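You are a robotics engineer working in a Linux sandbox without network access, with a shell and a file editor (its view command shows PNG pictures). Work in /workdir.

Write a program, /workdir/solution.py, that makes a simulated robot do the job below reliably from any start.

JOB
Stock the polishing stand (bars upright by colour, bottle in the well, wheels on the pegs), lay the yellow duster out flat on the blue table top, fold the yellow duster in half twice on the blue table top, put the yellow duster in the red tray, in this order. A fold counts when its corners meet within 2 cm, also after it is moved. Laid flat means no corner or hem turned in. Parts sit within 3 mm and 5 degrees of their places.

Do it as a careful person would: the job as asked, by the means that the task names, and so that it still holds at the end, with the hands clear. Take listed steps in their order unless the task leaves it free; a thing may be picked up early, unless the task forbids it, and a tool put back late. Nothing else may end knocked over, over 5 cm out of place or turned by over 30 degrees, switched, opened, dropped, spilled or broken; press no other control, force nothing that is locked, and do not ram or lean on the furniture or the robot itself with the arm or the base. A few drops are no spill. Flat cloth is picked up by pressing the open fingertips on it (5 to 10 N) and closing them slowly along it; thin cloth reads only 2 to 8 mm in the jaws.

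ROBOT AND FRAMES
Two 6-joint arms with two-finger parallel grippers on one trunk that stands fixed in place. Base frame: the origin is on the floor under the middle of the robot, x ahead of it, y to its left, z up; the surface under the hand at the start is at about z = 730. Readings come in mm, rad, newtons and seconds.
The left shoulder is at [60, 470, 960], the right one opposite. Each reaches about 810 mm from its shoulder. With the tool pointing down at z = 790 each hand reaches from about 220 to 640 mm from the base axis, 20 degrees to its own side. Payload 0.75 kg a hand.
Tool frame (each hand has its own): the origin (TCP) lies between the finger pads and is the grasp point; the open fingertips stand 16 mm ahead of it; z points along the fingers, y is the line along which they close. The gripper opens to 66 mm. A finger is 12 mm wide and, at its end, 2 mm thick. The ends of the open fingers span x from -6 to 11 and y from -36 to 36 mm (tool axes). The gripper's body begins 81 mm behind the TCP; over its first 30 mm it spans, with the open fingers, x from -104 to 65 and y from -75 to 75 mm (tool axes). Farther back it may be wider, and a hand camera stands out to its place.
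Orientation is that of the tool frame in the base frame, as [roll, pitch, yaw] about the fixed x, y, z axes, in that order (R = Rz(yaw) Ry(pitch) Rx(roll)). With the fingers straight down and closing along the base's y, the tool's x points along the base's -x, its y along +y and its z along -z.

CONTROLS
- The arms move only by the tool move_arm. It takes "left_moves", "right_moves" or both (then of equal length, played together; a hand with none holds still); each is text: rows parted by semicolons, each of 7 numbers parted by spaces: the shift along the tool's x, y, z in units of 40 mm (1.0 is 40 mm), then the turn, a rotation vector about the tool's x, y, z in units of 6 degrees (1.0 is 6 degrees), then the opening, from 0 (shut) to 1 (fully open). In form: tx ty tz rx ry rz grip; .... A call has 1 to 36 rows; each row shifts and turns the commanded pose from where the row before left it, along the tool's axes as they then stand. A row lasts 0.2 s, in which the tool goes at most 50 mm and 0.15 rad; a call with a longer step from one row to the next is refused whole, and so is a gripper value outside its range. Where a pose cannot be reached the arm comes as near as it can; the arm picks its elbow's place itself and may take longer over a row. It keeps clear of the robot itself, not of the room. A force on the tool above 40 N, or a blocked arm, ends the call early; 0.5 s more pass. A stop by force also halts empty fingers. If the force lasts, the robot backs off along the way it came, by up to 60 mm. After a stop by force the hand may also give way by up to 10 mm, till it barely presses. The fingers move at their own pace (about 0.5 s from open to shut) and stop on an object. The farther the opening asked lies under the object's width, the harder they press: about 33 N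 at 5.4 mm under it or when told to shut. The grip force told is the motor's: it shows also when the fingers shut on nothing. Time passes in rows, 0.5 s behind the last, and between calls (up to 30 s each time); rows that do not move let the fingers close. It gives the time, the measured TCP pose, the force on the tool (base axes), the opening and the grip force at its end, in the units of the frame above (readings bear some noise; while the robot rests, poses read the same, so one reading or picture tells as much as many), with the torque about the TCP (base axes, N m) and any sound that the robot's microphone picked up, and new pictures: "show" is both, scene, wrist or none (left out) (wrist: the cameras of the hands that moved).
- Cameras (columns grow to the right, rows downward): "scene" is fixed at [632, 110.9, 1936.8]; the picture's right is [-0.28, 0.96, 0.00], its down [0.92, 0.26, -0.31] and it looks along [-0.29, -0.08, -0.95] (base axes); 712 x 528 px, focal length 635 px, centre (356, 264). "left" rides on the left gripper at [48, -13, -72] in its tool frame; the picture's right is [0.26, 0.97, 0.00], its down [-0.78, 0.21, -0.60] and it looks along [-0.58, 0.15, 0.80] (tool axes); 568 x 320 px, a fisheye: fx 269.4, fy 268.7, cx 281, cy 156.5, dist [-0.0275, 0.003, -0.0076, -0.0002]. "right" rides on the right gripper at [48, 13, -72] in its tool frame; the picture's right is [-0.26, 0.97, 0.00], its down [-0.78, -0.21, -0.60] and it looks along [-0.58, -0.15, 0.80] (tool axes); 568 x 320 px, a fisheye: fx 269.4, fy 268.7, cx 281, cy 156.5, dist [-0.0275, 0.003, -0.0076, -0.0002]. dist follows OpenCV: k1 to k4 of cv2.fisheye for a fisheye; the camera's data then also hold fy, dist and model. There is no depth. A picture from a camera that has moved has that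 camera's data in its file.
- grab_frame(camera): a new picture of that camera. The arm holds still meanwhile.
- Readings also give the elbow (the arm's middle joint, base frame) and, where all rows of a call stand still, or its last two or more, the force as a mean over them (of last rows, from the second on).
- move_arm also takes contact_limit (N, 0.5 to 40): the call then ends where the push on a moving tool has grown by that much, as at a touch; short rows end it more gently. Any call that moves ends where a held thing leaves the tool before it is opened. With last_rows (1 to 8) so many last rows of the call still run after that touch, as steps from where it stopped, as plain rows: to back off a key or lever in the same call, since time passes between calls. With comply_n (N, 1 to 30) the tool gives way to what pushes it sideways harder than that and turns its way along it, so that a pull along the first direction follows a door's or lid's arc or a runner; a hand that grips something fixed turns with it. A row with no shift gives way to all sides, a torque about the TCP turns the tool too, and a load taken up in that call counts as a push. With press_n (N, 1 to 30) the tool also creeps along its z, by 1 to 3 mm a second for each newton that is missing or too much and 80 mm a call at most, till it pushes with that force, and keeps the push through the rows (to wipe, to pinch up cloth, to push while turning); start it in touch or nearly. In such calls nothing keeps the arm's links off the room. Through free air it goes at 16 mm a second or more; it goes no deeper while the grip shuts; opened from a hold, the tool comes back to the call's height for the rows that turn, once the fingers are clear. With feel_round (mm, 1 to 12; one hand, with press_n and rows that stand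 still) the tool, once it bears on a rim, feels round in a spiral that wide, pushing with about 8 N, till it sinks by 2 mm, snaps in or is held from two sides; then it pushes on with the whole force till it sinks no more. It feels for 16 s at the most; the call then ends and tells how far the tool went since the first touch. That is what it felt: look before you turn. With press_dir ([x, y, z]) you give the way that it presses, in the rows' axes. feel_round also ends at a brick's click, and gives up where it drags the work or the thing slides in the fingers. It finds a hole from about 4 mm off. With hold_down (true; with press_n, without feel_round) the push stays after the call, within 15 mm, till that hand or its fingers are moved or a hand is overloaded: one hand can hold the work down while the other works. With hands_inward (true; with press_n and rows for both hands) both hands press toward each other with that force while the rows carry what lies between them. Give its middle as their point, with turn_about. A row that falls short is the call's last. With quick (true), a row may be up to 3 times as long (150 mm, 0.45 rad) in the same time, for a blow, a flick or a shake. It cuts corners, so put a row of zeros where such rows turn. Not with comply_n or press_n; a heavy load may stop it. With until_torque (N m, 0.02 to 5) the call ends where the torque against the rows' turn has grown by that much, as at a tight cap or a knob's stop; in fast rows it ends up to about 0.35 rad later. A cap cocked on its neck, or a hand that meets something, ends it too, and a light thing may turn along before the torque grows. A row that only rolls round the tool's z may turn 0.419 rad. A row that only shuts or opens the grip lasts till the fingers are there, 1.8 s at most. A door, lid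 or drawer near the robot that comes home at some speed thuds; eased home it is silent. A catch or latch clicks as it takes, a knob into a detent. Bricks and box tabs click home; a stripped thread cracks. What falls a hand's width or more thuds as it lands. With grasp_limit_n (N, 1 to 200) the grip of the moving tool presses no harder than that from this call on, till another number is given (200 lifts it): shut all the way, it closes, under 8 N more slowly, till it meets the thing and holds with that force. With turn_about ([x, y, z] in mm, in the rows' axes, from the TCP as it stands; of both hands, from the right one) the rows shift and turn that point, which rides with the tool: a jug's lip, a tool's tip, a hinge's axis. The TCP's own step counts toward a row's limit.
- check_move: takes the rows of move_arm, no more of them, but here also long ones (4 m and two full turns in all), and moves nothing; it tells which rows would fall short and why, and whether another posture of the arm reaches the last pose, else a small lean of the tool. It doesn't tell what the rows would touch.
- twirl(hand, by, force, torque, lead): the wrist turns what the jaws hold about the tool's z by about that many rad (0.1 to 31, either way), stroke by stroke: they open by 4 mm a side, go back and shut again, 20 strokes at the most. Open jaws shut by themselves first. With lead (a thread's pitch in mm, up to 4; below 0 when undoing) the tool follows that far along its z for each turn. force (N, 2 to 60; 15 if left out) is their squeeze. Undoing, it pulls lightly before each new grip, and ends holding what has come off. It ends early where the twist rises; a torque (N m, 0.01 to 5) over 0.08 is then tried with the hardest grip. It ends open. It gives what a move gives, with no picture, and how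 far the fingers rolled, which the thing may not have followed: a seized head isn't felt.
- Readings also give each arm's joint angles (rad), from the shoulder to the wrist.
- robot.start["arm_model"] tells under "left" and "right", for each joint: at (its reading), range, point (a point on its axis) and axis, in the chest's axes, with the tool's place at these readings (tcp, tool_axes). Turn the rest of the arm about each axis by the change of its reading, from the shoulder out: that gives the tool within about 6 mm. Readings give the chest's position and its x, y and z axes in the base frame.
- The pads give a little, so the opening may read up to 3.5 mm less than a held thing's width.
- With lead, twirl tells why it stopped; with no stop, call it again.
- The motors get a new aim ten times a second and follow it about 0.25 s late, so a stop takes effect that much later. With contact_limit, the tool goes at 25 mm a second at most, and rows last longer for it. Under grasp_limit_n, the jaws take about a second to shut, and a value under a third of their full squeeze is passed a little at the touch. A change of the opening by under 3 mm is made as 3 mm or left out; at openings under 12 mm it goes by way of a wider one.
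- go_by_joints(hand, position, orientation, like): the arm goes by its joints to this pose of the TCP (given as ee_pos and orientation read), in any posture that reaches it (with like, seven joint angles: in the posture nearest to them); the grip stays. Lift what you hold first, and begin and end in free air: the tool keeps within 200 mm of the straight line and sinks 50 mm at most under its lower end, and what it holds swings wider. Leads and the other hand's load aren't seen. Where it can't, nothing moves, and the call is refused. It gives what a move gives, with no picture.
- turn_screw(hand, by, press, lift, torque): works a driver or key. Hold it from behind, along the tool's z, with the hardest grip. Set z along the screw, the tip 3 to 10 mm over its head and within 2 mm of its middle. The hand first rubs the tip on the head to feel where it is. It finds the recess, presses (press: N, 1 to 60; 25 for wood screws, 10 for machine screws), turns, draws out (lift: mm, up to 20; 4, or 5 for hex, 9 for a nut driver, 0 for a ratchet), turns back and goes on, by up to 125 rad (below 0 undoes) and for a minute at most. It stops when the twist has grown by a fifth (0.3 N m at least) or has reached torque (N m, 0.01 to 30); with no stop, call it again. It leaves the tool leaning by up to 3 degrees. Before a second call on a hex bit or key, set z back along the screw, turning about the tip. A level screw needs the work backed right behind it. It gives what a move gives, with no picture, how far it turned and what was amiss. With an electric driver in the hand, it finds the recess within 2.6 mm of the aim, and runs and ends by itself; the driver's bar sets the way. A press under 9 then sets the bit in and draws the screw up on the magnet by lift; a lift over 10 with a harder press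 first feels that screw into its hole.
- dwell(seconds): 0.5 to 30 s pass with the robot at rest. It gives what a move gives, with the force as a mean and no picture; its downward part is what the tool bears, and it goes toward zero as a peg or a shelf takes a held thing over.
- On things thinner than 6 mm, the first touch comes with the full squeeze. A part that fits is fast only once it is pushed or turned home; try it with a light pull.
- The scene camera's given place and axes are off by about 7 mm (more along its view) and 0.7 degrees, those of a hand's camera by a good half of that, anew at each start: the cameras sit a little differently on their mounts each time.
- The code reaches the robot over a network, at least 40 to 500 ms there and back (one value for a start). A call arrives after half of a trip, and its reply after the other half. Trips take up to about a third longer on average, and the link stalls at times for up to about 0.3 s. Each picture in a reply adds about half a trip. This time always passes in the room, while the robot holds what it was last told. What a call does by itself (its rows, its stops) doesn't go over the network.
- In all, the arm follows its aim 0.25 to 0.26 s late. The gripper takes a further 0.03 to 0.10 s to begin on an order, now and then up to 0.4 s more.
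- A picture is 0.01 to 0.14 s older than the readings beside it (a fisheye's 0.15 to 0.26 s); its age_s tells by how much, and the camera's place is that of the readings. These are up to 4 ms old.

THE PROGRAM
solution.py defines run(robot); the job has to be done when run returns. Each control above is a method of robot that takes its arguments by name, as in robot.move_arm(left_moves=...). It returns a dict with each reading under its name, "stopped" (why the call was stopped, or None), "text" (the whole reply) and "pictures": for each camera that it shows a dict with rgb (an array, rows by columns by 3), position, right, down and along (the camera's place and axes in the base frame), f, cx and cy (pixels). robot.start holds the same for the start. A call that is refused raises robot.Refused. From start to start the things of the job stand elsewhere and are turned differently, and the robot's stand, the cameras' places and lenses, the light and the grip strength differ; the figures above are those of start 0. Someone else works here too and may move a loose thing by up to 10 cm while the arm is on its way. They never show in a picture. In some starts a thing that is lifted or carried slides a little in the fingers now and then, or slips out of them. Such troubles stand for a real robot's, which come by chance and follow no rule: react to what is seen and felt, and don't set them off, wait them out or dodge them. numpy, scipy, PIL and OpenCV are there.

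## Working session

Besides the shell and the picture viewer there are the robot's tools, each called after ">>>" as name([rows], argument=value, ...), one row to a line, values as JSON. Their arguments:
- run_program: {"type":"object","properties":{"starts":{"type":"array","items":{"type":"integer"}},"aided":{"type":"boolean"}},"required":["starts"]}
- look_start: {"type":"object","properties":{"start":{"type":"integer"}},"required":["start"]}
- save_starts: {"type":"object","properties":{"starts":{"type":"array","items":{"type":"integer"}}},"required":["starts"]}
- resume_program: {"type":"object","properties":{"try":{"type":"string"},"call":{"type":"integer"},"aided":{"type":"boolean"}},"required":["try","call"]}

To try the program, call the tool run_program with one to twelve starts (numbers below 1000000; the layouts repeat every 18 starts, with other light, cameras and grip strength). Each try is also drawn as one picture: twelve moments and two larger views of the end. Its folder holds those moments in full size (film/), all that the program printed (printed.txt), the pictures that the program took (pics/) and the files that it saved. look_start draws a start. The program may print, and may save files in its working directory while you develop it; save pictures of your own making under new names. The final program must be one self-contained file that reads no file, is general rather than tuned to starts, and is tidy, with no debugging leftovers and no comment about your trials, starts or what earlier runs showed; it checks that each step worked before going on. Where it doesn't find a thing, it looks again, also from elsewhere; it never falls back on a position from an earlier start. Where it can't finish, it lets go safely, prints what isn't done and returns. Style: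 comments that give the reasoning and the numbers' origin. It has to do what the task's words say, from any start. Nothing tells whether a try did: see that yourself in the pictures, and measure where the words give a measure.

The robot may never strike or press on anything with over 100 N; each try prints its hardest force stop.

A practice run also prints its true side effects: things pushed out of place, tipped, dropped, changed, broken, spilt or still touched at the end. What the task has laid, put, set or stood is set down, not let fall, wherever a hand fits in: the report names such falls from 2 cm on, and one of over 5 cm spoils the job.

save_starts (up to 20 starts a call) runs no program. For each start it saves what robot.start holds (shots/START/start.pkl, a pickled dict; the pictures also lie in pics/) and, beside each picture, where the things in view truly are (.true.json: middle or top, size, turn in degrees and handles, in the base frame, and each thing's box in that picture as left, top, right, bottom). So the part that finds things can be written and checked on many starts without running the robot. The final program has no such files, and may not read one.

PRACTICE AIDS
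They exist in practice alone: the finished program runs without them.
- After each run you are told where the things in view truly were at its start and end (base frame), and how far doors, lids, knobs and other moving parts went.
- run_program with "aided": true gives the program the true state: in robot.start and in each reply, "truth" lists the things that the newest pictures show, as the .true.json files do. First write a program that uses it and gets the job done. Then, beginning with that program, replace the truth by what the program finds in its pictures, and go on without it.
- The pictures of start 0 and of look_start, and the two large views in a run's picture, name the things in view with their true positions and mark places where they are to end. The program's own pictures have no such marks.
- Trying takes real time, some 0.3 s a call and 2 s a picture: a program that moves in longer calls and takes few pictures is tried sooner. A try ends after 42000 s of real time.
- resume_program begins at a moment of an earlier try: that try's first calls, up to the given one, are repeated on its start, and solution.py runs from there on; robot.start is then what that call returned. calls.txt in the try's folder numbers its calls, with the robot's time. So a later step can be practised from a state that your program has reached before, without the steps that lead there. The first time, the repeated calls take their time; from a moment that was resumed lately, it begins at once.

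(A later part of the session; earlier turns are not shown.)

```bash
cd /workdir && for s in 0 1 2; do echo == $s; grep -v "seen\|CHECK" runs/011_start$s/out.txt | cut -c1-230 | head -60; done
```

```text
== 0
[2 4s 4w] scene stand 435 467 [ 529.7 -231.1  730. ] [493.8  79.2 730. ]
[28 74s 60w] PLAN grey [327.4 -70.7 739. ] right lean 0.00 width 50.00 direct True
[35 95s 70w] pick: shut 48.60 50.00 [0.1 1.3 1.2]
[38 100s 76w] held 0.73 (array([-0.7, -0.4,  1.3]), array([-0. ,  0.7, -0. ]))
[38 100s 76w] stand shift 235 242 [-0.4 -0.3 -0.5] [-0.  -0.1 -0.1]
[38 100s 76w] aim shift [0.2 0.4 0.4]
[44 115s 90w] STOP stopped in row 3 (right hand): it sank and bears again, or is held from two sides; the commanded pose is now t
[44 115s 90w] TEXT the right tool went since the first touch: [0.2, -1.6, -27.9]
[45 115s 91w] TRY (0, 0) entry [-1.4  0.4  3.3] end [-0.3 -1.4 -0.7] force [1.  1.5 1.8] true [ 500. -146.  747.] 1 48.60
[50 135s 109w] STOP stopped in row 3 (right hand): it sank and bears again, or is held from two sides; the commanded pose is now t
[50 135s 109w] TEXT the right tool went since the first touch: [-1.1, -5.1, -29.4]
[51 135s 110w] TRY (0, 2) entry [0.6 2.9 2.6] end [-0.5 -1.3 -0.2] force [4.6 3.  4.3] true [ 500. -146.  748.] 2 48.60
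[56 147s 120w] STOP stopped in row 3 (right hand): it sank and bears again, or is held from two sides; the commanded pose is now t
[56 147s 120w] TEXT the right tool went since the first touch: [0.0, 0.8, -27.7]
[57 147s 121w] TRY (0, -2.5) entry [-0.5 -2.6  0. ] end [-0.2 -1.2 -1.2] force [1.5 1.1 1.9] true [ 500. -146.  747.] 0 48.60
[62 162s 135w] STOP stopped in row 3 (right hand): it sank and bears again, or is held from two sides; the commanded pose is now t
[62 162s 135w] TEXT the right tool went since the first touch: [0.2, -1.0, -28.5]
[63 162s 136w] TRY (2, 0) entry [-3.3 -1.3  1.4] end [ 0.2 -0.6 -1. ] force [0.2 1.1 2.6] true [ 500. -145.  747.] 0 48.60
[68 187s 158w] TEXT the right tool went since the first touch: [2.7, -0.3, -0.7]
[69 187s 159w] TRY (-2, 0) entry [ 1.4 -0.3  2.3] end [ 9.5  3.6 28.6] force [-3.8 -3.5  5. ] true [ 509. -141.  777.] 2 48.60
[74 211s 180w] TEXT the right tool went since the first touch: [1.8, -0.8, -0.2]
[75 211s 181w] TRY (2, 2) entry [-1.7  3.9  3.2] end [-0.4  2.8 28.7] force [ 2.5  2.2 12. ] true [ 499. -142.  777.] 2 48.60
[80 226s 194w] STOP stopped in row 3 (right hand): it sank and bears again, or is held from two sides; the commanded pose is now t
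[80 226s 194w] TEXT the right tool went since the first touch: [-3.2, -2.2, -29.5]
[81 226s 195w] TRY (-3, 1) entry [3.2 0.9 2.3] end [ 0.6 -0.9 -1.1] force [-0.4 -0.2  3.4] true [ 501. -146.  747.] 1 48.60
[86 240s 207w] STOP stopped in row 3 (right hand): it sank and bears again, or is held from two sides; the commanded pose is now t
[86 240s 207w] TEXT the right tool went since the first touch: [0.0, -0.8, -27.2]
[87 240s 208w] TRY (0, 0) entry [-0.4  0.3  1.4] end [ 0.1 -0.6 -0.8] force [2.  1.1 2.8] true [ 500. -146.  747.] 1 48.60
[87 240s 208w] END [ 0.1 -0.6 -0.8]
[91 246s 212w] placed 0.81 [ 1.6 -0.6 -4.7] [ 0.  -4.5  0. ]
[92 246s 214w] PLAN grey [ 299.5 -216.8  739. ] right lean 0.00 width 50.00 direct True
[99 261s 223w] pick: shut 48.80 50.00 [ 0.  -0.5 -0.1]
[102 267s 230w] held 0.75 (array([-0.3, -0.4,  1.2]), array([-0.1,  0.2, -0. ]))
[102 267s 230w] stand shift 160 163 [-0.4 -1.1 -0.6] [ 0.1 -0.1 -0. ]
[102 267s 230w] aim shift [0.2 0.8 0.5]
[108 294s 252w] TEXT the right tool went since the first touch: [-0.9, 0.2, -0.2]
[109 294s 253w] TRY (0, 0) entry [1.  0.3 3.4] end [-0.   0.6 -0.8] force [-1.2 -6.   7. ] true [ 500. -230.  747.] 0 48.80
[114 308s 265w] STOP stopped in row 3 (right hand): it sank and bears again, or is held from two sides; the commanded pose is now t
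[114 308s 265w] TEXT the right tool went since the first touch: [0.2, -1.3, -28.1]
[115 308s 266w] TRY (0, 2) entry [-2.3  1.1  0.9] end [-0.4 -0.1 -1.1] force [2.7 1.  1.8] true [ 500. -230.  747.] 0 48.80
[120 335s 289w] TEXT the right tool went since the first touch: [0.6, 0.7, -0.1]
[121 335s 290w] TRY (0, -2.5) entry [-0.5 -0.6  2.8] end [ 0.3  0.5 -1.2] force [3.8 0.3 7.3] true [ 500. -229.  747.] 0 48.80
[126 347s 300w] STOP stopped in row 3 (right hand): it sank and bears again, or is held from two sides; the commanded pose is now t
[126 347s 300w] TEXT the right tool went since the first touch: [0.6, 0.1, -27.5]
[127 347s 302w] TRY (2, 0) entry [-2.5 -1.3  3.4] end [-0.2 -0.5 -1.3] force [2.7 1.  2.3] true [ 500. -230.  747.] 0 48.80
[132 363s 316w] STOP stopped in row 3 (right hand): it sank and bears again, or is held from two sides; the commanded pose is now t
[132 363s 316w] TEXT the right tool went since the first touch: [-1.4, -1.3, -29.0]
[133 363s 317w] TRY (-2, 0) entry [2.5 1.6 4.1] end [ 0.6 -0.2 -1.1] force [2.3 1.2 4.5] true [ 501. -230.  747.] 0 48.80
[138 374s 326w] STOP stopped in row 3 (right hand): it sank and bears again, or is held from two sides; the commanded pose is now t
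[138 374s 326w] TEXT the right tool went since the first touch: [0.9, -0.2, -27.5]
[139 374s 327w] TRY (2, 2) entry [-2.3  0.8  3.4] end [ 0.5  0.4 -1.3] force [2.9 1.9 3.5] true [ 500. -229.  747.] 0 48.80
[144 391s 340w] STOP stopped in row 3 (right hand): it sank and bears again, or is held from two sides; the commanded pose is now t
[144 391s 340w] TEXT the right tool went since the first touch: [-1.4, -2.3, -29.0]
[145 391s 342w] TRY (-3, 1) entry [2.  2.8 4.1] end [-0.  -0.2 -1.2] force [3.2 2.1 4.7] true [ 500. -230.  747.] 1 48.80
[150 417s 365w] TEXT the right tool went since the first touch: [-1.1, 0.2, -0.1]
[151 417s 366w] TRY (0, 0) entry [ 0.3 -0.9  1.8] end [-0.1  0.7 -1.2] force [ -9.2 -12.5  11.3] true [ 500. -230.  747.] 1 48.80
[151 417s 366w] END [-0.1  0.7 -1.2]
[155 423s 371w] placed 0.67 [ 0.5 -0.7 -2.5] [ 0.4 -2.   0. ]
[156 423s 372w] Traceback (most recent call last):
  File "solution.py", line 1526, in run
== 1
[2 4s 4w] scene stand 428 467 [ 472.9 -291.7  730. ] [436.4  18.7 730. ]
[28 69s 57w] PLAN grey [ 276.3 -312.9  739. ] right lean 0.00 width 50.00 direct True
[35 87s 67w] pick: shut 48.80 50.00 [ 0.   0.7 -0.9]
[38 93s 73w] held 0.68 (array([-1.7, -0.3,  2.1]), array([ 0.2,  0.1, -0. ]))
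[38 93s 73w] stand shift 119 123 [0.6 0.6 0.3] [-0.   0.  -0.2]
[38 93s 73w] aim shift [-0.4 -0.4 -0.3]
[44 108s 88w] STOP stopped in row 3 (right hand): it sank and bears again, or is held from two sides; the commanded pose is now t
[44 108s 88w] TEXT the right tool went since the first touch: [-1.8, -2.0, -29.8]
[45 108s 89w] TRY (0, 0) entry [1.3 0.8 3.2] end [ 0.2 -1.  -0.9] force [-1.6 -0.9  1.3] true [ 450. -195.  747.] 0 48.80
[50 128s 107w] STOP stopped in row 3 (right hand): it sank and bears again, or is held from two sides; the commanded pose is now t
[50 128s 107w] TEXT the right tool went since the first touch: [-0.1, -3.1, -29.5]
[51 128s 108w] TRY (0, 2) entry [0.  1.2 2.4] end [ 0.3 -1.7 -0.9] force [-2.  -1.   2.2] true [ 450. -196.  747.] 0 48.50
[56 139s 118w] STOP stopped in row 3 (right hand): it sank and bears again, or is held from two sides; the commanded pose is now t
[56 139s 118w] TEXT the right tool went since the first touch: [-0.1, 0.1, -27.4]
[57 139s 119w] TRY (0, -2.5) entry [ 0.3 -2.   3.2] end [ 0.8 -1.4 -0.8] force [-1.3  0.5  1.9] true [ 451. -196.  747.] 0 48.50
[62 151s 130w] STOP stopped in row 3 (right hand): it sank and bears again, or is held from two sides; the commanded pose is now t
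[62 151s 130w] TEXT the right tool went since the first touch: [2.9, -0.7, -29.8]
[63 151s 131w] TRY (2, 0) entry [-3.  -0.5  2.9] end [-0.3 -1.8 -0.6] force [-1.1 -1.5  0.7] true [ 450. -196.  747.] 1 48.50
[68 168s 147w] STOP stopped in row 3 (right hand): it sank and bears again, or is held from two sides; the commanded pose is now t
[68 168s 147w] TEXT the right tool went since the first touch: [-2.6, -1.9, -29.4]
[69 168s 148w] TRY (-2, 0) entry [2.5 0.  3.2] end [ 0.2 -2.  -0.9] force [-2.4  0.1  1.8] true [ 450. -196.  747.] 0 48.50
[74 192s 169w] TEXT the right tool went since the first touch: [0.3, -4.6, -2.7]
[75 192s 170w] TRY (2, 2) entry [-1.1  2.9  2.7] end [-1.1 -2.1 26.3] force [ 0.8 -0.3 10.1] true [ 449. -196.  774.] 3 48.50
[80 206s 183w] STOP stopped in row 3 (right hand): it sank and bears again, or is held from two sides; the commanded pose is now t
[80 206s 183w] TEXT the right tool went since the first touch: [-2.6, -2.1, -29.9]
[81 206s 184w] TRY (-3, 1) entry [2.3 0.3 1.6] end [ 0.6 -1.7 -1. ] force [-1.4 -0.5  2. ] true [ 450. -196.  747.] 0 48.50
[86 222s 197w] STOP stopped in row 3 (right hand): it sank and bears again, or is held from two sides; the commanded pose is now t
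[86 222s 197w] TEXT the right tool went since the first touch: [-1.6, -2.0, -29.1]
[87 222s 198w] TRY (0, 0) entry [1.5 0.6 2.2] end [-0.2 -1.1 -1.1] force [0.7 1.2 1. ] true [ 450. -196.  747.] 0 48.50
[87 222s 198w] END [-0.2 -1.1 -1.1]
[91 227s 202w] placed 0.75 [ 1.  -1.2 -4. ] [-1.  -4.3 -0. ]
[92 227s 203w] PLAN grey [ 273.6 -229.3  739. ] right lean 0.00 width 50.00 direct True
[99 239s 211w] pick: shut 48.50 50.00 [0.6 0.3 0.5]
[102 245s 217w] held 0.62 (array([-1. , -0.2,  2.6]), array([ 0. , -0.1, -0. ]))
[102 245s 217w] stand shift 130 130 [-0.1 -0.5 -0.3] [ 0.1 -0.  -0.1]
[102 245s 217w] aim shift [-0.   0.4  0.3]
[108 258s 227w] STOP stopped in row 3 (right hand): it sank and bears again, or is held from two sides; the commanded pose is now t
[108 258s 227w] TEXT the right tool went since the first touch: [0.4, -0.9, -27.6]
[109 258s 228w] TRY (0, 0) entry [-0.2  0.8  3.2] end [ 0.5 -0.1 -1.4] force [-4.3 -1.1  3.8] true [ 451. -280.  747.] 0 48.50
[114 278s 245w] STOP stopped in row 3 (right hand): it sank and bears again, or is held from two sides; the commanded pose is now t
[114 278s 245w] TEXT the right tool went since the first touch: [-0.1, -3.3, -29.4]
[115 278s 246w] TRY (0, 2) entry [0.5 2.8 4. ] end [ 1.  -0.8 -1.7] force [-4.1 -1.1  3.1] true [ 451. -280.  747.] 1 48.50
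[120 304s 270w] TEXT the right tool went since the first touch: [0.5, -0.3, -0.1]
[121 304s 271w] TRY (0, -2.5) entry [-0.4 -1.9  2.5] end [-0.2 -1.2 -1.6] force [-4.5  3.   6. ] true [ 450. -280.  747.] 1 48.50
[126 331s 295w] TEXT the right tool went since the first touch: [0.8, 0.6, -0.4]
[127 331s 296w] TRY (2, 0) entry [-0.9 -0.5  3.4] end [ 0.6 -0.  -2.2] force [-11.1  -9.3  10.7] true [ 450. -279.  747.] 0 48.50
[132 346s 309w] STOP stopped in row 3 (right hand): it sank and bears again, or is held from two sides; the commanded pose is now t
[132 346s 309w] TEXT the right tool went since the first touch: [-1.4, -1.1, -28.8]
[133 346s 309w] TRY (-2, 0) entry [2.2 0.5 2.7] end [ 0.6 -0.9 -2.2] force [-2.5 -0.9  2.6] true [ 451. -280.  747.] 0 48.50
[138 363s 324w] STOP stopped in row 3 (right hand): it sank and bears again, or is held from two sides; the commanded pose is now t
[138 363s 324w] TEXT the right tool went since the first touch: [-0.7, -1.3, -28.2]
[139 363s 325w] TRY (2, 2) entry [-0.8  1.   2.6] end [-0.3 -0.2 -2.1] force [-2.6 -0.7  1.9] true [ 450. -279.  747.] 0 48.50
[144 386s 345w] STOP stopped in row 3 (right hand): it sank and bears again, or is held from two sides; the commanded pose is now t
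[144 386s 345w] TEXT the right tool went since the first touch: [-3.4, -4.1, -29.9]
[145 386s 346w] TRY (-3, 1) entry [3.  2.3 3.3] end [-0.1 -0.8 -1.8] force [-2.8 -0.7  1.9] true [ 450. -280.  747.] 0 48.50
[150 402s 361w] STOP stopped in row 3 (right hand): it sank and bears again, or is held from two sides; the commanded pose is now t
[150 402s 361w] TEXT the right tool went since the first touch: [-0.1, -0.4, -27.4]
[151 402s 362w] TRY (0, 0) entry [0.2 0.  2.5] end [ 0.7 -0.1 -2.1] force [-4.  -2.   2.4] true [ 451. -279.  747.] 0 48.50
[151 402s 362w] END [ 0.7 -0.1 -2.1]
[155 408s 366w] placed 0.72 [ 0.8  0.5 -3.4] [ 0.4 -2.4  0. ]
== 2
[2 4s 4w] scene stand 457 467 [ 473.5 -175.1  730. ] [441.8 135.2 730. ]
[28 68s 57w] PLAN grey [ 257.2 -128.6  739. ] right lean 12.00 width 50.00 direct True
[35 86s 67w] pick: shut 48.40 50.00 [-2.1  0.6 -1.2]
[39 98s 78w] held 0.73 (array([ 0.1, -0.1,  1.4]), array([-0. , -0.4, -0. ]))
[39 98s 78w] stand shift 87 104 [ 0.7 -0.5 -1. ] [-0.  -0.1  0. ]
[39 98s 78w] aim shift [-0.8  0.5  1. ]
[45 123s 102w] TEXT the right tool went since the first touch: [-0.3, 0.7, -0.6]
[46 123s 103w] TRY (0, 0) entry [0.4 0.  3.2] end [-0.6  0.3 -1.3] force [7.7 4.9 1.6] true [450. -95. 747.] 0 48.40
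[51 148s 127w] TEXT the right tool went since the first touch: [-0.2, 0.5, -0.5]
[52 148s 128w] TRY (0, 2) entry [-1.3 -3.1  2.6] end [-0.4  0.2 -1.5] force [ 2.6 -0.4  8.4] true [450. -95. 747.] 0 48.40
[57 164s 142w] STOP stopped in row 3 (right hand): it sank and bears again, or is held from two sides; the commanded pose is now t
[57 164s 142w] TEXT the right tool went since the first touch: [-2.9, -4.2, -29.5]
[58 164s 143w] TRY (0, -2.5) entry [1.5 1.7 3. ] end [-0.9 -1.5 -1.2] force [1.  0.6 2. ] true [450. -96. 748.] 2 48.00
[63 180s 157w] STOP stopped in row 3 (right hand): it sank and bears again, or is held from two sides; the commanded pose is now t
[63 180s 157w] TEXT the right tool went since the first touch: [-2.2, -0.3, -28.3]
[64 180s 158w] TRY (2, 0) entry [ 1.7 -1.1  1.9] end [-0.6 -1.4 -1.5] force [1.5 1.1 2.7] true [450. -96. 747.] 1 48.00
[69 206s 180w] STOP stopped in row 3 (right hand): it sank and bears again, or is held from two sides; the commanded pose is now t
[69 206s 180w] TEXT the right tool went since the first touch: [-2.2, -6.6, -29.3]
[70 206s 181w] TRY (-2, 0) entry [-1.2  2.3  4. ] end [-0.9 -1.6 -0.8] force [1.9 1.4 1.6] true [450. -96. 748.] 3 48.00
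[75 228s 200w] STOP stopped in row 3 (right hand): it sank and bears again, or is held from two sides; the commanded pose is now t
[75 228s 200w] TEXT the right tool went since the first touch: [-2.7, 0.6, -28.8]
[76 228s 201w] TRY (2, 2) entry [ 2.3 -1.8  1.4] end [-0.7 -1.5 -1.3] force [1.3 1.4 3.2] true [450. -96. 747.] 1 48.00
[81 240s 212w] STOP stopped in row 3 (right hand): it sank and bears again, or is held from two sides; the commanded pose is now t
[81 240s 212w] TEXT the right tool went since the first touch: [3.9, -0.3, -30.1]
[82 240s 213w] TRY (-3, 1) entry [-4.4 -1.1 -1.2] end [ 0.1 -0.4 -1.9] force [1.3 1.6 2.7] true [450. -96. 747.] 0 48.00
[87 253s 224w] STOP stopped in row 3 (right hand): it sank and bears again, or is held from two sides; the commanded pose is now t
[87 253s 224w] TEXT the right tool went since the first touch: [0.2, -0.3, -27.4]
[88 253s 225w] TRY (0, 0) entry [-0.6 -0.1  0.1] end [-0.2  0.  -2. ] force [-1.  -0.2  4.4] true [450. -95. 747.] 0 48.00
[88 253s 225w] END [-0.2  0.  -2. ]
[92 258s 228w] placed 0.71 [ 0.3 -0.2 -1.1] [0.4 0.1 0. ]
[93 258s 231w] PLAN grey [351.5  11.6 739. ] right lean 0.00 width 50.00 direct True
[100 273s 239w] pick: shut 47.40 50.00 [0.4 0.2 0.5]
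[103 279s 245w] held 0.74 (array([-1.7, -0.2,  1.8]), array([ 0.2, -0.4, -0. ]))
[103 279s 245w] stand shift 158 164 [-0.2 -1.2 -0.9] [ 0.2 -0.   0. ]
[103 279s 245w] aim shift [0.1 0.7 0.9]
[109 304s 268w] TEXT the right tool went since the first touch: [-0.2, 0.4, -0.2]
[110 304s 269w] TRY (0, 0) entry [-0.8 -0.7  2.4] end [ 0.4  0.1 -1.1] force [-10.6  -5.7   7.8] true [ 450. -179.  747.] 0 47.40
[115 317s 281w] STOP stopped in row 3 (right hand): it sank and bears again, or is held from two sides; the commanded pose is now t
[115 317s 281w] TEXT the right tool went since the first touch: [0.2, -1.8, -29.1]
[116 317s 282w] TRY (0, 2) entry [-0.8  1.9  2.2] end [-0.1  0.3 -1. ] force [-1.1 -0.9  0.1] true [ 450. -179.  747.] 1 47.40
[121 343s 304w] TEXT the right tool went since the first touch: [0.0, -0.3, 0.3]
[122 343s 305w] TRY (0, -2.5) entry [-0.4 -2.3  2.5] end [ 0.1 -1.2 -0.9] force [ 4.3 11.2  4.7] true [ 450. -180.  748.] 1 47.40
[127 367s 327w] TEXT the right tool went since the first touch: [0.0, -1.1, 0.5]
[128 367s 328w] TRY (2, 0) entry [-1.1 -0.3  3.9] end [-0.  -1.6 -0.8] force [ 5.3 12.   7.6] true [ 450. -180.  748.] 2 47.40
[133 386s 345w] STOP stopped in row 3 (right hand): it sank and bears again, or is held from two sides; the commanded pose is now t
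[133 386s 345w] TEXT the right tool went since the first touch: [-3.8, -1.9, -12.9]
[134 386s 346w] TRY (-2, 0) entry [3.3 1.2 4.1] end [ 0.4  0.2 15.7] force [-2.8 -2.   0.6] true [ 450. -180.  764.] 0 47.40
[139 400s 360w] STOP stopped in row 3 (right hand): it sank and bears again, or is held from two sides; the commanded pose is now t
[139 400s 360w] TEXT the right tool went since the first touch: [1.5, -1.5, -29.2]
[140 400s 360w] TRY (2, 2) entry [-2.8  0.9  2. ] end [-0.9 -0.4 -1.2] force [-1.3 -1.1  1.4] true [ 449. -180.  747.] 0 47.40
[145 416s 376w] STOP stopped in row 3 (right hand): it sank and bears again, or is held from two sides; the commanded pose is now t
[145 416s 376w] TEXT the right tool went since the first touch: [-2.5, -1.7, -29.2]
[146 416s 378w] TRY (-3, 1) entry [3.7 1.6 3.9] end [ 0.5 -0.4 -0.9] force [-1.8 -0.6  2.1] true [ 450. -180.  748.] 1 47.40
[151 431s 390w] STOP stopped in row 3 (right hand): it sank and bears again, or is held from two sides; the commanded pose is now t
[151 431s 390w] TEXT the right tool went since the first touch: [-1.0, -1.0, -27.8]
[152 431s 391w] TRY (0, 0) entry [0.4 0.4 3.1] end [-0.4 -0.4 -1.2] force [-3.5 -0.6  2.9] true [ 450. -180.  747.] 0 47.40
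[152 431s 391w] END [-0.4 -0.4 -1.2]
[156 436s 395w] placed 0.80 [ 0.4 -0.9 -3. ] [-0.5 -3.4  0. ]
[157 436s 396w] Traceback (most recent call last):
  File "solution.py", line 1526, in run
```

```bash
cd /workdir && tail -8 runs/011_start0/out.txt; tail -8 runs/011_start1/out.txt; grep -m2 -n "STOP" runs/011_start0/out.txt; grep -n "commanded pose is now" -r runs/011_start0/calls.txt | head -2; python3 - <<'EOF'
import pickle,glob
d=pickle.load(open(sorted(glob.glob('/workdir/runs/011_start0/v*.pkl'))[-1],'rb'))
for t in d['truth']: print(t)
EOF
```

```text
[151 417s 366w] END [-0.1  0.7 -1.2]
[155 423s 371w] placed 0.67 [ 0.5 -0.7 -2.5] [ 0.4 -2.   0. ]
[156 423s 372w] Traceback (most recent call last):
  File "solution.py", line 1526, in run
    w.look(); report(w)
              ^^^^^^
NameError: name 'report' is not defined. Did you mean: 'repr'?

[151 402s 362w] END [ 0.7 -0.1 -2.1]
[155 408s 366w] placed 0.72 [ 0.8  0.5 -3.4] [ 0.4 -2.4  0. ]
[156 408s 367w] Traceback (most recent call last):
  File "solution.py", line 1526, in run
    w.look(); report(w)
              ^^^^^^
NameError: name 'report' is not defined. Did you mean: 'repr'?

20:[44 115s 90w] STOP stopped in row 3 (right hand): it sank and bears again, or is held from two sides; the commanded pose is now t
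23:[50 135s 109w] STOP stopped in row 3 (right hand): it sank and bears again, or is held from two sides; the commanded pose is now t
{'name': 'compound bar', 'centre': [380.0, -221.0, 766.0], 'size': [34.0, 22.0, 72.0], 'yaw': -118.0, 'tilt': 0, 'foot_top_z': [730.0, 802.0]}
{'name': 'compound bar', 'centre': [386.0, -277.0, 766.0], 'size': [34.0, 22.0, 72.0], 'yaw': 44.0, 'tilt': 0, 'foot_top_z': [730.0, 802.0]}
{'name': 'compound bar', 'centre': [316.0, 28.0, 766.0], 'size': [34.0, 22.0, 72.0], 'yaw': 109.0, 'tilt': 0, 'foot_top_z': [730.0, 802.0]}
{'name': 'felt wheel', 'centre': [500.0, -146.0, 747.0], 'size': [50.0, 50.0, 18.0], 'yaw': 20.0, 'tilt': 0, 'foot_top_z': [738.0, 756.0]}
{'name': 'felt wheel', 'centre': [500.0, -230.0, 747.0], 'size': [50.0, 50.0, 18.0], 'yaw': 71.0, 'tilt': 0, 'foot_top_z': [738.0, 756.0]}
{'name': 'felt wheel', 'centre': [303.0, -331.0, 739.0], 'size': [50.0, 50.0, 18.0], 'yaw': 110.0, 'tilt': 0, 'foot_top_z': [730.0, 748.0]}
{'name': 'polish bottle', 'centre': [433.0, -381.0, 770.0], 'size': [32.0, 32.0, 80.0], 'yaw': -48.0, 'tilt': 0, 'foot_top_z': [730.0, 810.0]}
{'name': 'yellow duster', 'centre': [505.0, 97.0, 750.0], 'corners': [[442.0, 60.0, 760.0], [508.0, -37.0, 733.0], [595.0, 180.0, 740.0], [557.0, 225.0, 731.0]], 'top_z': 799.0, 'own_corners': [[527.0, 59.0, 731.0], [508.0, -37.0, 733.0], [458.0, 104.0, 799.0], [561.0, 197.0, 731.0]], 'lies_open': 0.3}
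{'name': 'blue table top', 'top': [493.0, 80.0, 730.0], 'size': [980.0, 465.0], 'yaw': 90.0}
{'name': 'red tray', 'top': [450.0, 375.0, 734.0], 'size': [200.0, 200.0], 'yaw': 90.0}
{'name': 'white tray', 'centre': [192.0, 682.0, 740.0], 'size': [190.0, 95.0, 20.0], 'yaw': 0.0, 'tilt': 0, 'foot_top_z': [730.0, 750.0]}
{'name': 'clothes brush', 'centre': [202.0, 870.0, 778.0], 'size': [140.0, 44.0, 32.0], 'yaw': 14.0, 'tilt': 0, 'foot_top_z': [762.0, 794.0]}
{'name': 'folded blue shorts', 'centre': [230.0, 894.0, 754.0], 'size': [317.0, 278.0, 16.0], 'yaw': 1.0, 'tilt': 0, 'foot_top_z': [746.0, 762.0]}
{'name': 'folded blue shorts', 'centre': [244.0, 887.0, 738.0], 'size': [317.0, 278.0, 16.0], 'yaw': -1.0, 'tilt': 0, 'foot_top_z': [727.0, 748.0]}
{'name': 'brown spares box lid flap', 'centre': [428.0, -587.0, 731.0], 'handles': [[428.0, -573.0, 731.0]], 'moves': 'turns', 'axis': [1.0, 0.0, 0.0], 'pivot': [428.0, -607.0, 731.0], 'now': 0.0, 'shut_open': [90.0, 0.0]}
{'name': 'red tray', 'centre': [450.0, 375.0, 742.0], 'size': [210.0, 210.0, 25.0], 'yaw': -90.0, 'tilt': 0, 'foot_top_z': [730.0, 755.0]}
```

```bash
cd /workdir && python3 - <<'EOF'
import re
p='src/30_world.py'; s=open(p).read()
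s=s.replace("(62.0, 130.0), 6.0, 24.5, 36.0","(62.0, 130.0), 8.0, 26.5, 38.0")
open(p,'w').write(s)
p='src/50_stock.py'; s=open(p).read()
s=s.replace('''SQUEEZE = {"bar": 25.0, "bottle": 18.0, "wheel": 18.0}      # N; felt and thin plastic get the lighter grip''',
'''# N. The plastic bottle gets a light grip; a wheel needs a firm one, or the peg's top tips it in the jaws.
SQUEEZE = {"bar": 28.0, "bottle": 20.0, "wheel": 40.0}''')
a=s.index("    def pick(self"); b=s.index("    def held_pose")
s=s[:a]+'''    def pick(self, arm, part, grip, tool):
        """Take a part. Returns it as last seen, or None if it isn't where the plan had it or isn't gripped."""
        self.park(self.other(arm))
        top = part.points[:, 2].max() - TABLE_Z
        self.fly(arm, hovering(tool, FLIGHT + 10), opening=FULL_OPEN)
        for height in (top + 14, 0):
            view = self.look(arm)
            near = [new for new in (self.notice(view) if height else []) if new.colour == part.colour
                    and norm(new.pose.p - part.pose.p) < 15]
            seen = near[0] if near else tracked(view, part)
            turns = [rotvec(seen.pose.R @ turn @ part.pose.R.T) for turn in SYMMETRIES[part.kind]] if seen else [UP]
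            turn = min(turns, key=norm) * (part.kind == "bar" or not part.upright)
            self.loose = [other for other in self.loose if other is not part and other is not seen] + [seen] * bool(seen)
            if not seen or norm(turn) > 15 * DEG:
                note("pick: not seen or turned", part.colour, turn)
                self.go(arm, hovering(tool, FLIGHT + 10))
                return None
            note("pick: seen", part.colour, seen.match, seen.pose.p - part.pose.p, turn[2] / DEG)
            turn = rot_z(turn[2])
            tool, part = Pose(seen.pose.p + turn @ (tool.p - part.pose.p), turn @ tool.R), seen
            if height:
                self.go(arm, hovering(tool, height), speed=15, opening=grip.opening)
        self.go(arm, tool.backed(8), speed=10)
        self.go(arm, tool, speed=5)
        self.hold_still({arm: 0}, 2, grasp_limit_n=SQUEEZE[part.kind])
        note("pick: shut", arm.width, grip.width, arm.pose.p - tool.p)
        if not (-7 if grip.square else -25) < arm.width - grip.width < 2.5:
            self.hold_still({arm: grip.opening})
            self.go(arm, hovering(tool, FLIGHT + 10), speed=15)
            return None
        return part

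'''+s[b:]
a=s.index("    def lower(self"); b=s.index("    def fill(self")
s=s[:a]+'''    def lower(self, arm, tool, rim):
        """Take the held part down to where the tool is at `tool`. True if it gets there."""
        def over():
            return arm.pose.p[2] - tool.p[2]

        def push(**options):
            rows = 3 if "feel_round" in options else int(max(0.0, over()) / 3.2) + 4    # it creeps 16 mm a second
            if arm.width > 10:
                self.hold_still({arm: 0}, min(rows, 36), press_dir=list(arm.aim_R.T @ -UP), **options)
            note("pushed", options, arm.pose.p - tool.p, arm.force)

        # Each call starts from the measured pose, so these last steps in free air take out the joints' lag.
        self.go(arm, tool.raised(rim + 14), speed=10)
        for height in (9, 6, 3) if rim else [5]:
            self.play({arm: [tool.raised(rim + height)]})
        note("entry", arm.pose.p - tool.raised(rim).p)
        push(press_n=4)
        if over() > rim - 6 > 0:
            push(press_n=5, feel_round=4)
        if 2.5 < over() < max(rim - 6, 10):
            push(press_n=10)
        return over() < max(4.0, 0.3 * rim) and arm.width > 10

    def refuge(self, arm, part, held):
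        """A free spot where the part can be set down as the hand now holds it."""
        columns, tool = self.obstacles(), arm.pose
        depth = tool.p[2] - tool(held(SHAPES[part.kind]))[:, 2].min()
        for spot, yaw in itertools.product(self.free_spots(Part(part.colour, tool * held)), (0, 30, -30, 60, -60)):
            pose = Pose(at(spot, depth), rot_z(yaw * DEG) @ tool.R)
            merit = self.merit(arm, pose, FULL_OPEN, TABLE_Z, columns)
            if merit and merit[1] > 5:
                return Seat(part.colour, pose * held)
        return Seat(part.colour, part.pose)

    def put(self, arm, part, grip, tool, seat):
        """Carry the part just gripped to a seat and leave it there. False if it has to be found anew."""
        held, aim = grip.tool.inv(), tool * grip.tool.inv()
        shape = SHAPES[part.kind]
        held = Pose(arm.pose.inv()(part.pose.p) * (1, 0, 1), held.R)
        self.loose = [other for other in self.loose if other is not part]
        # Straight up, unless something stands so close that the part is better drawn out along the fingers.
        here, columns = arm.pose, self.obstacles()
        gaps = [columns.clearance(pose(held(shape))) for pose in (here.raised(30), here.backed(30))]
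        self.go(arm, here.raised(FLIGHT) if gaps[0] > min(8.0, gaps[1]) else here.backed(FLIGHT), speed=20)
        for attempt in range(5):
            if attempt == 4:
                seat = self.refuge(arm, part, held)
                aim = seat.pose
            # From back along the fingers the camera has both the part and the stand in view.
            tool = aim * held.inv()
            if arm.width > 10:
                self.fly(arm, tool.backed((seat.rim + 32) / -tool.R[2, 2]), held(shape))
            if arm.width < 10:
                note("dropped")
                self.hold_still({arm: FULL_OPEN})
                self.park(arm)
                return False
            view = self.look(arm)
            held = self.held_pose(view, part, held) or held
            shift = self.stand_shift(view, arm.pose(held(shape))) if seat.rim else Pose()
            tool = shift * aim * held.inv()
            note("aim shift", (shift * aim).p - aim.p)
            self.go(arm, Pose(at(tool.p, arm.pose.p[2] - TABLE_Z), tool.R), speed=15)
            if self.lower(arm, tool, seat.rim) or attempt == 4:
                break
            self.go(arm, tool.raised(seat.rim + 32), speed=10)
        self.hold_still({arm: min(FULL_OPEN, grip.width + (8 if seat.rim else 16))}, 2)
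        self.go(arm, hovering(tool, aim(shape)[:, 2].max() - TABLE_Z + 20), speed=10)
        self.go(arm, hovering(tool, FLIGHT + 10), opening=FULL_OPEN)
        placed = Part(part.colour, aim)
        if seat.rim and tracked(self.look(arm), Part(part.colour, shift * aim), 0.35):
            self.seated.append(placed)
            return True
        if not seat.rim:
            self.loose.append(placed)
        return False

'''+s[b:]
open(p,'w').write(s)
p='src/40_parts.py'; s=open(p).read()
a=s.index("def patches(")
s=s[:a]+'''def tracked(view, part, least=0.5):
    """The part where a picture has it, if that is close to its known place. It need not show whole."""
    pose, share = sharpened(view, part.kind, lambda v: part.pose.moved((v[0], v[1], 0), v[2] * UP),
                            (3, 3, 0.05), (10, 6, 3, 2))
    body = view.silhouette(pose(COLOURED[part.kind])) & view.clear
    coloured = view.painted(part.colour)[body].sum() / max(body.sum(), 200)
    note("tracked", part.colour, share, coloured, pose.p - part.pose.p)
    return Part(part.colour, pose, share) if share > least and coloured > 0.4 else None


'''+s[a:]
open(p,'w').write(s)
EOF
sed -i "s/r\['stopped'\]\[:110\]/r['stopped'][:70]/" dev/debug.py
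python3 build.py dev/main_s1.py && python3 -c "import ast;ast.parse(open('solution.py').read())"
```

```text
(no output)
```

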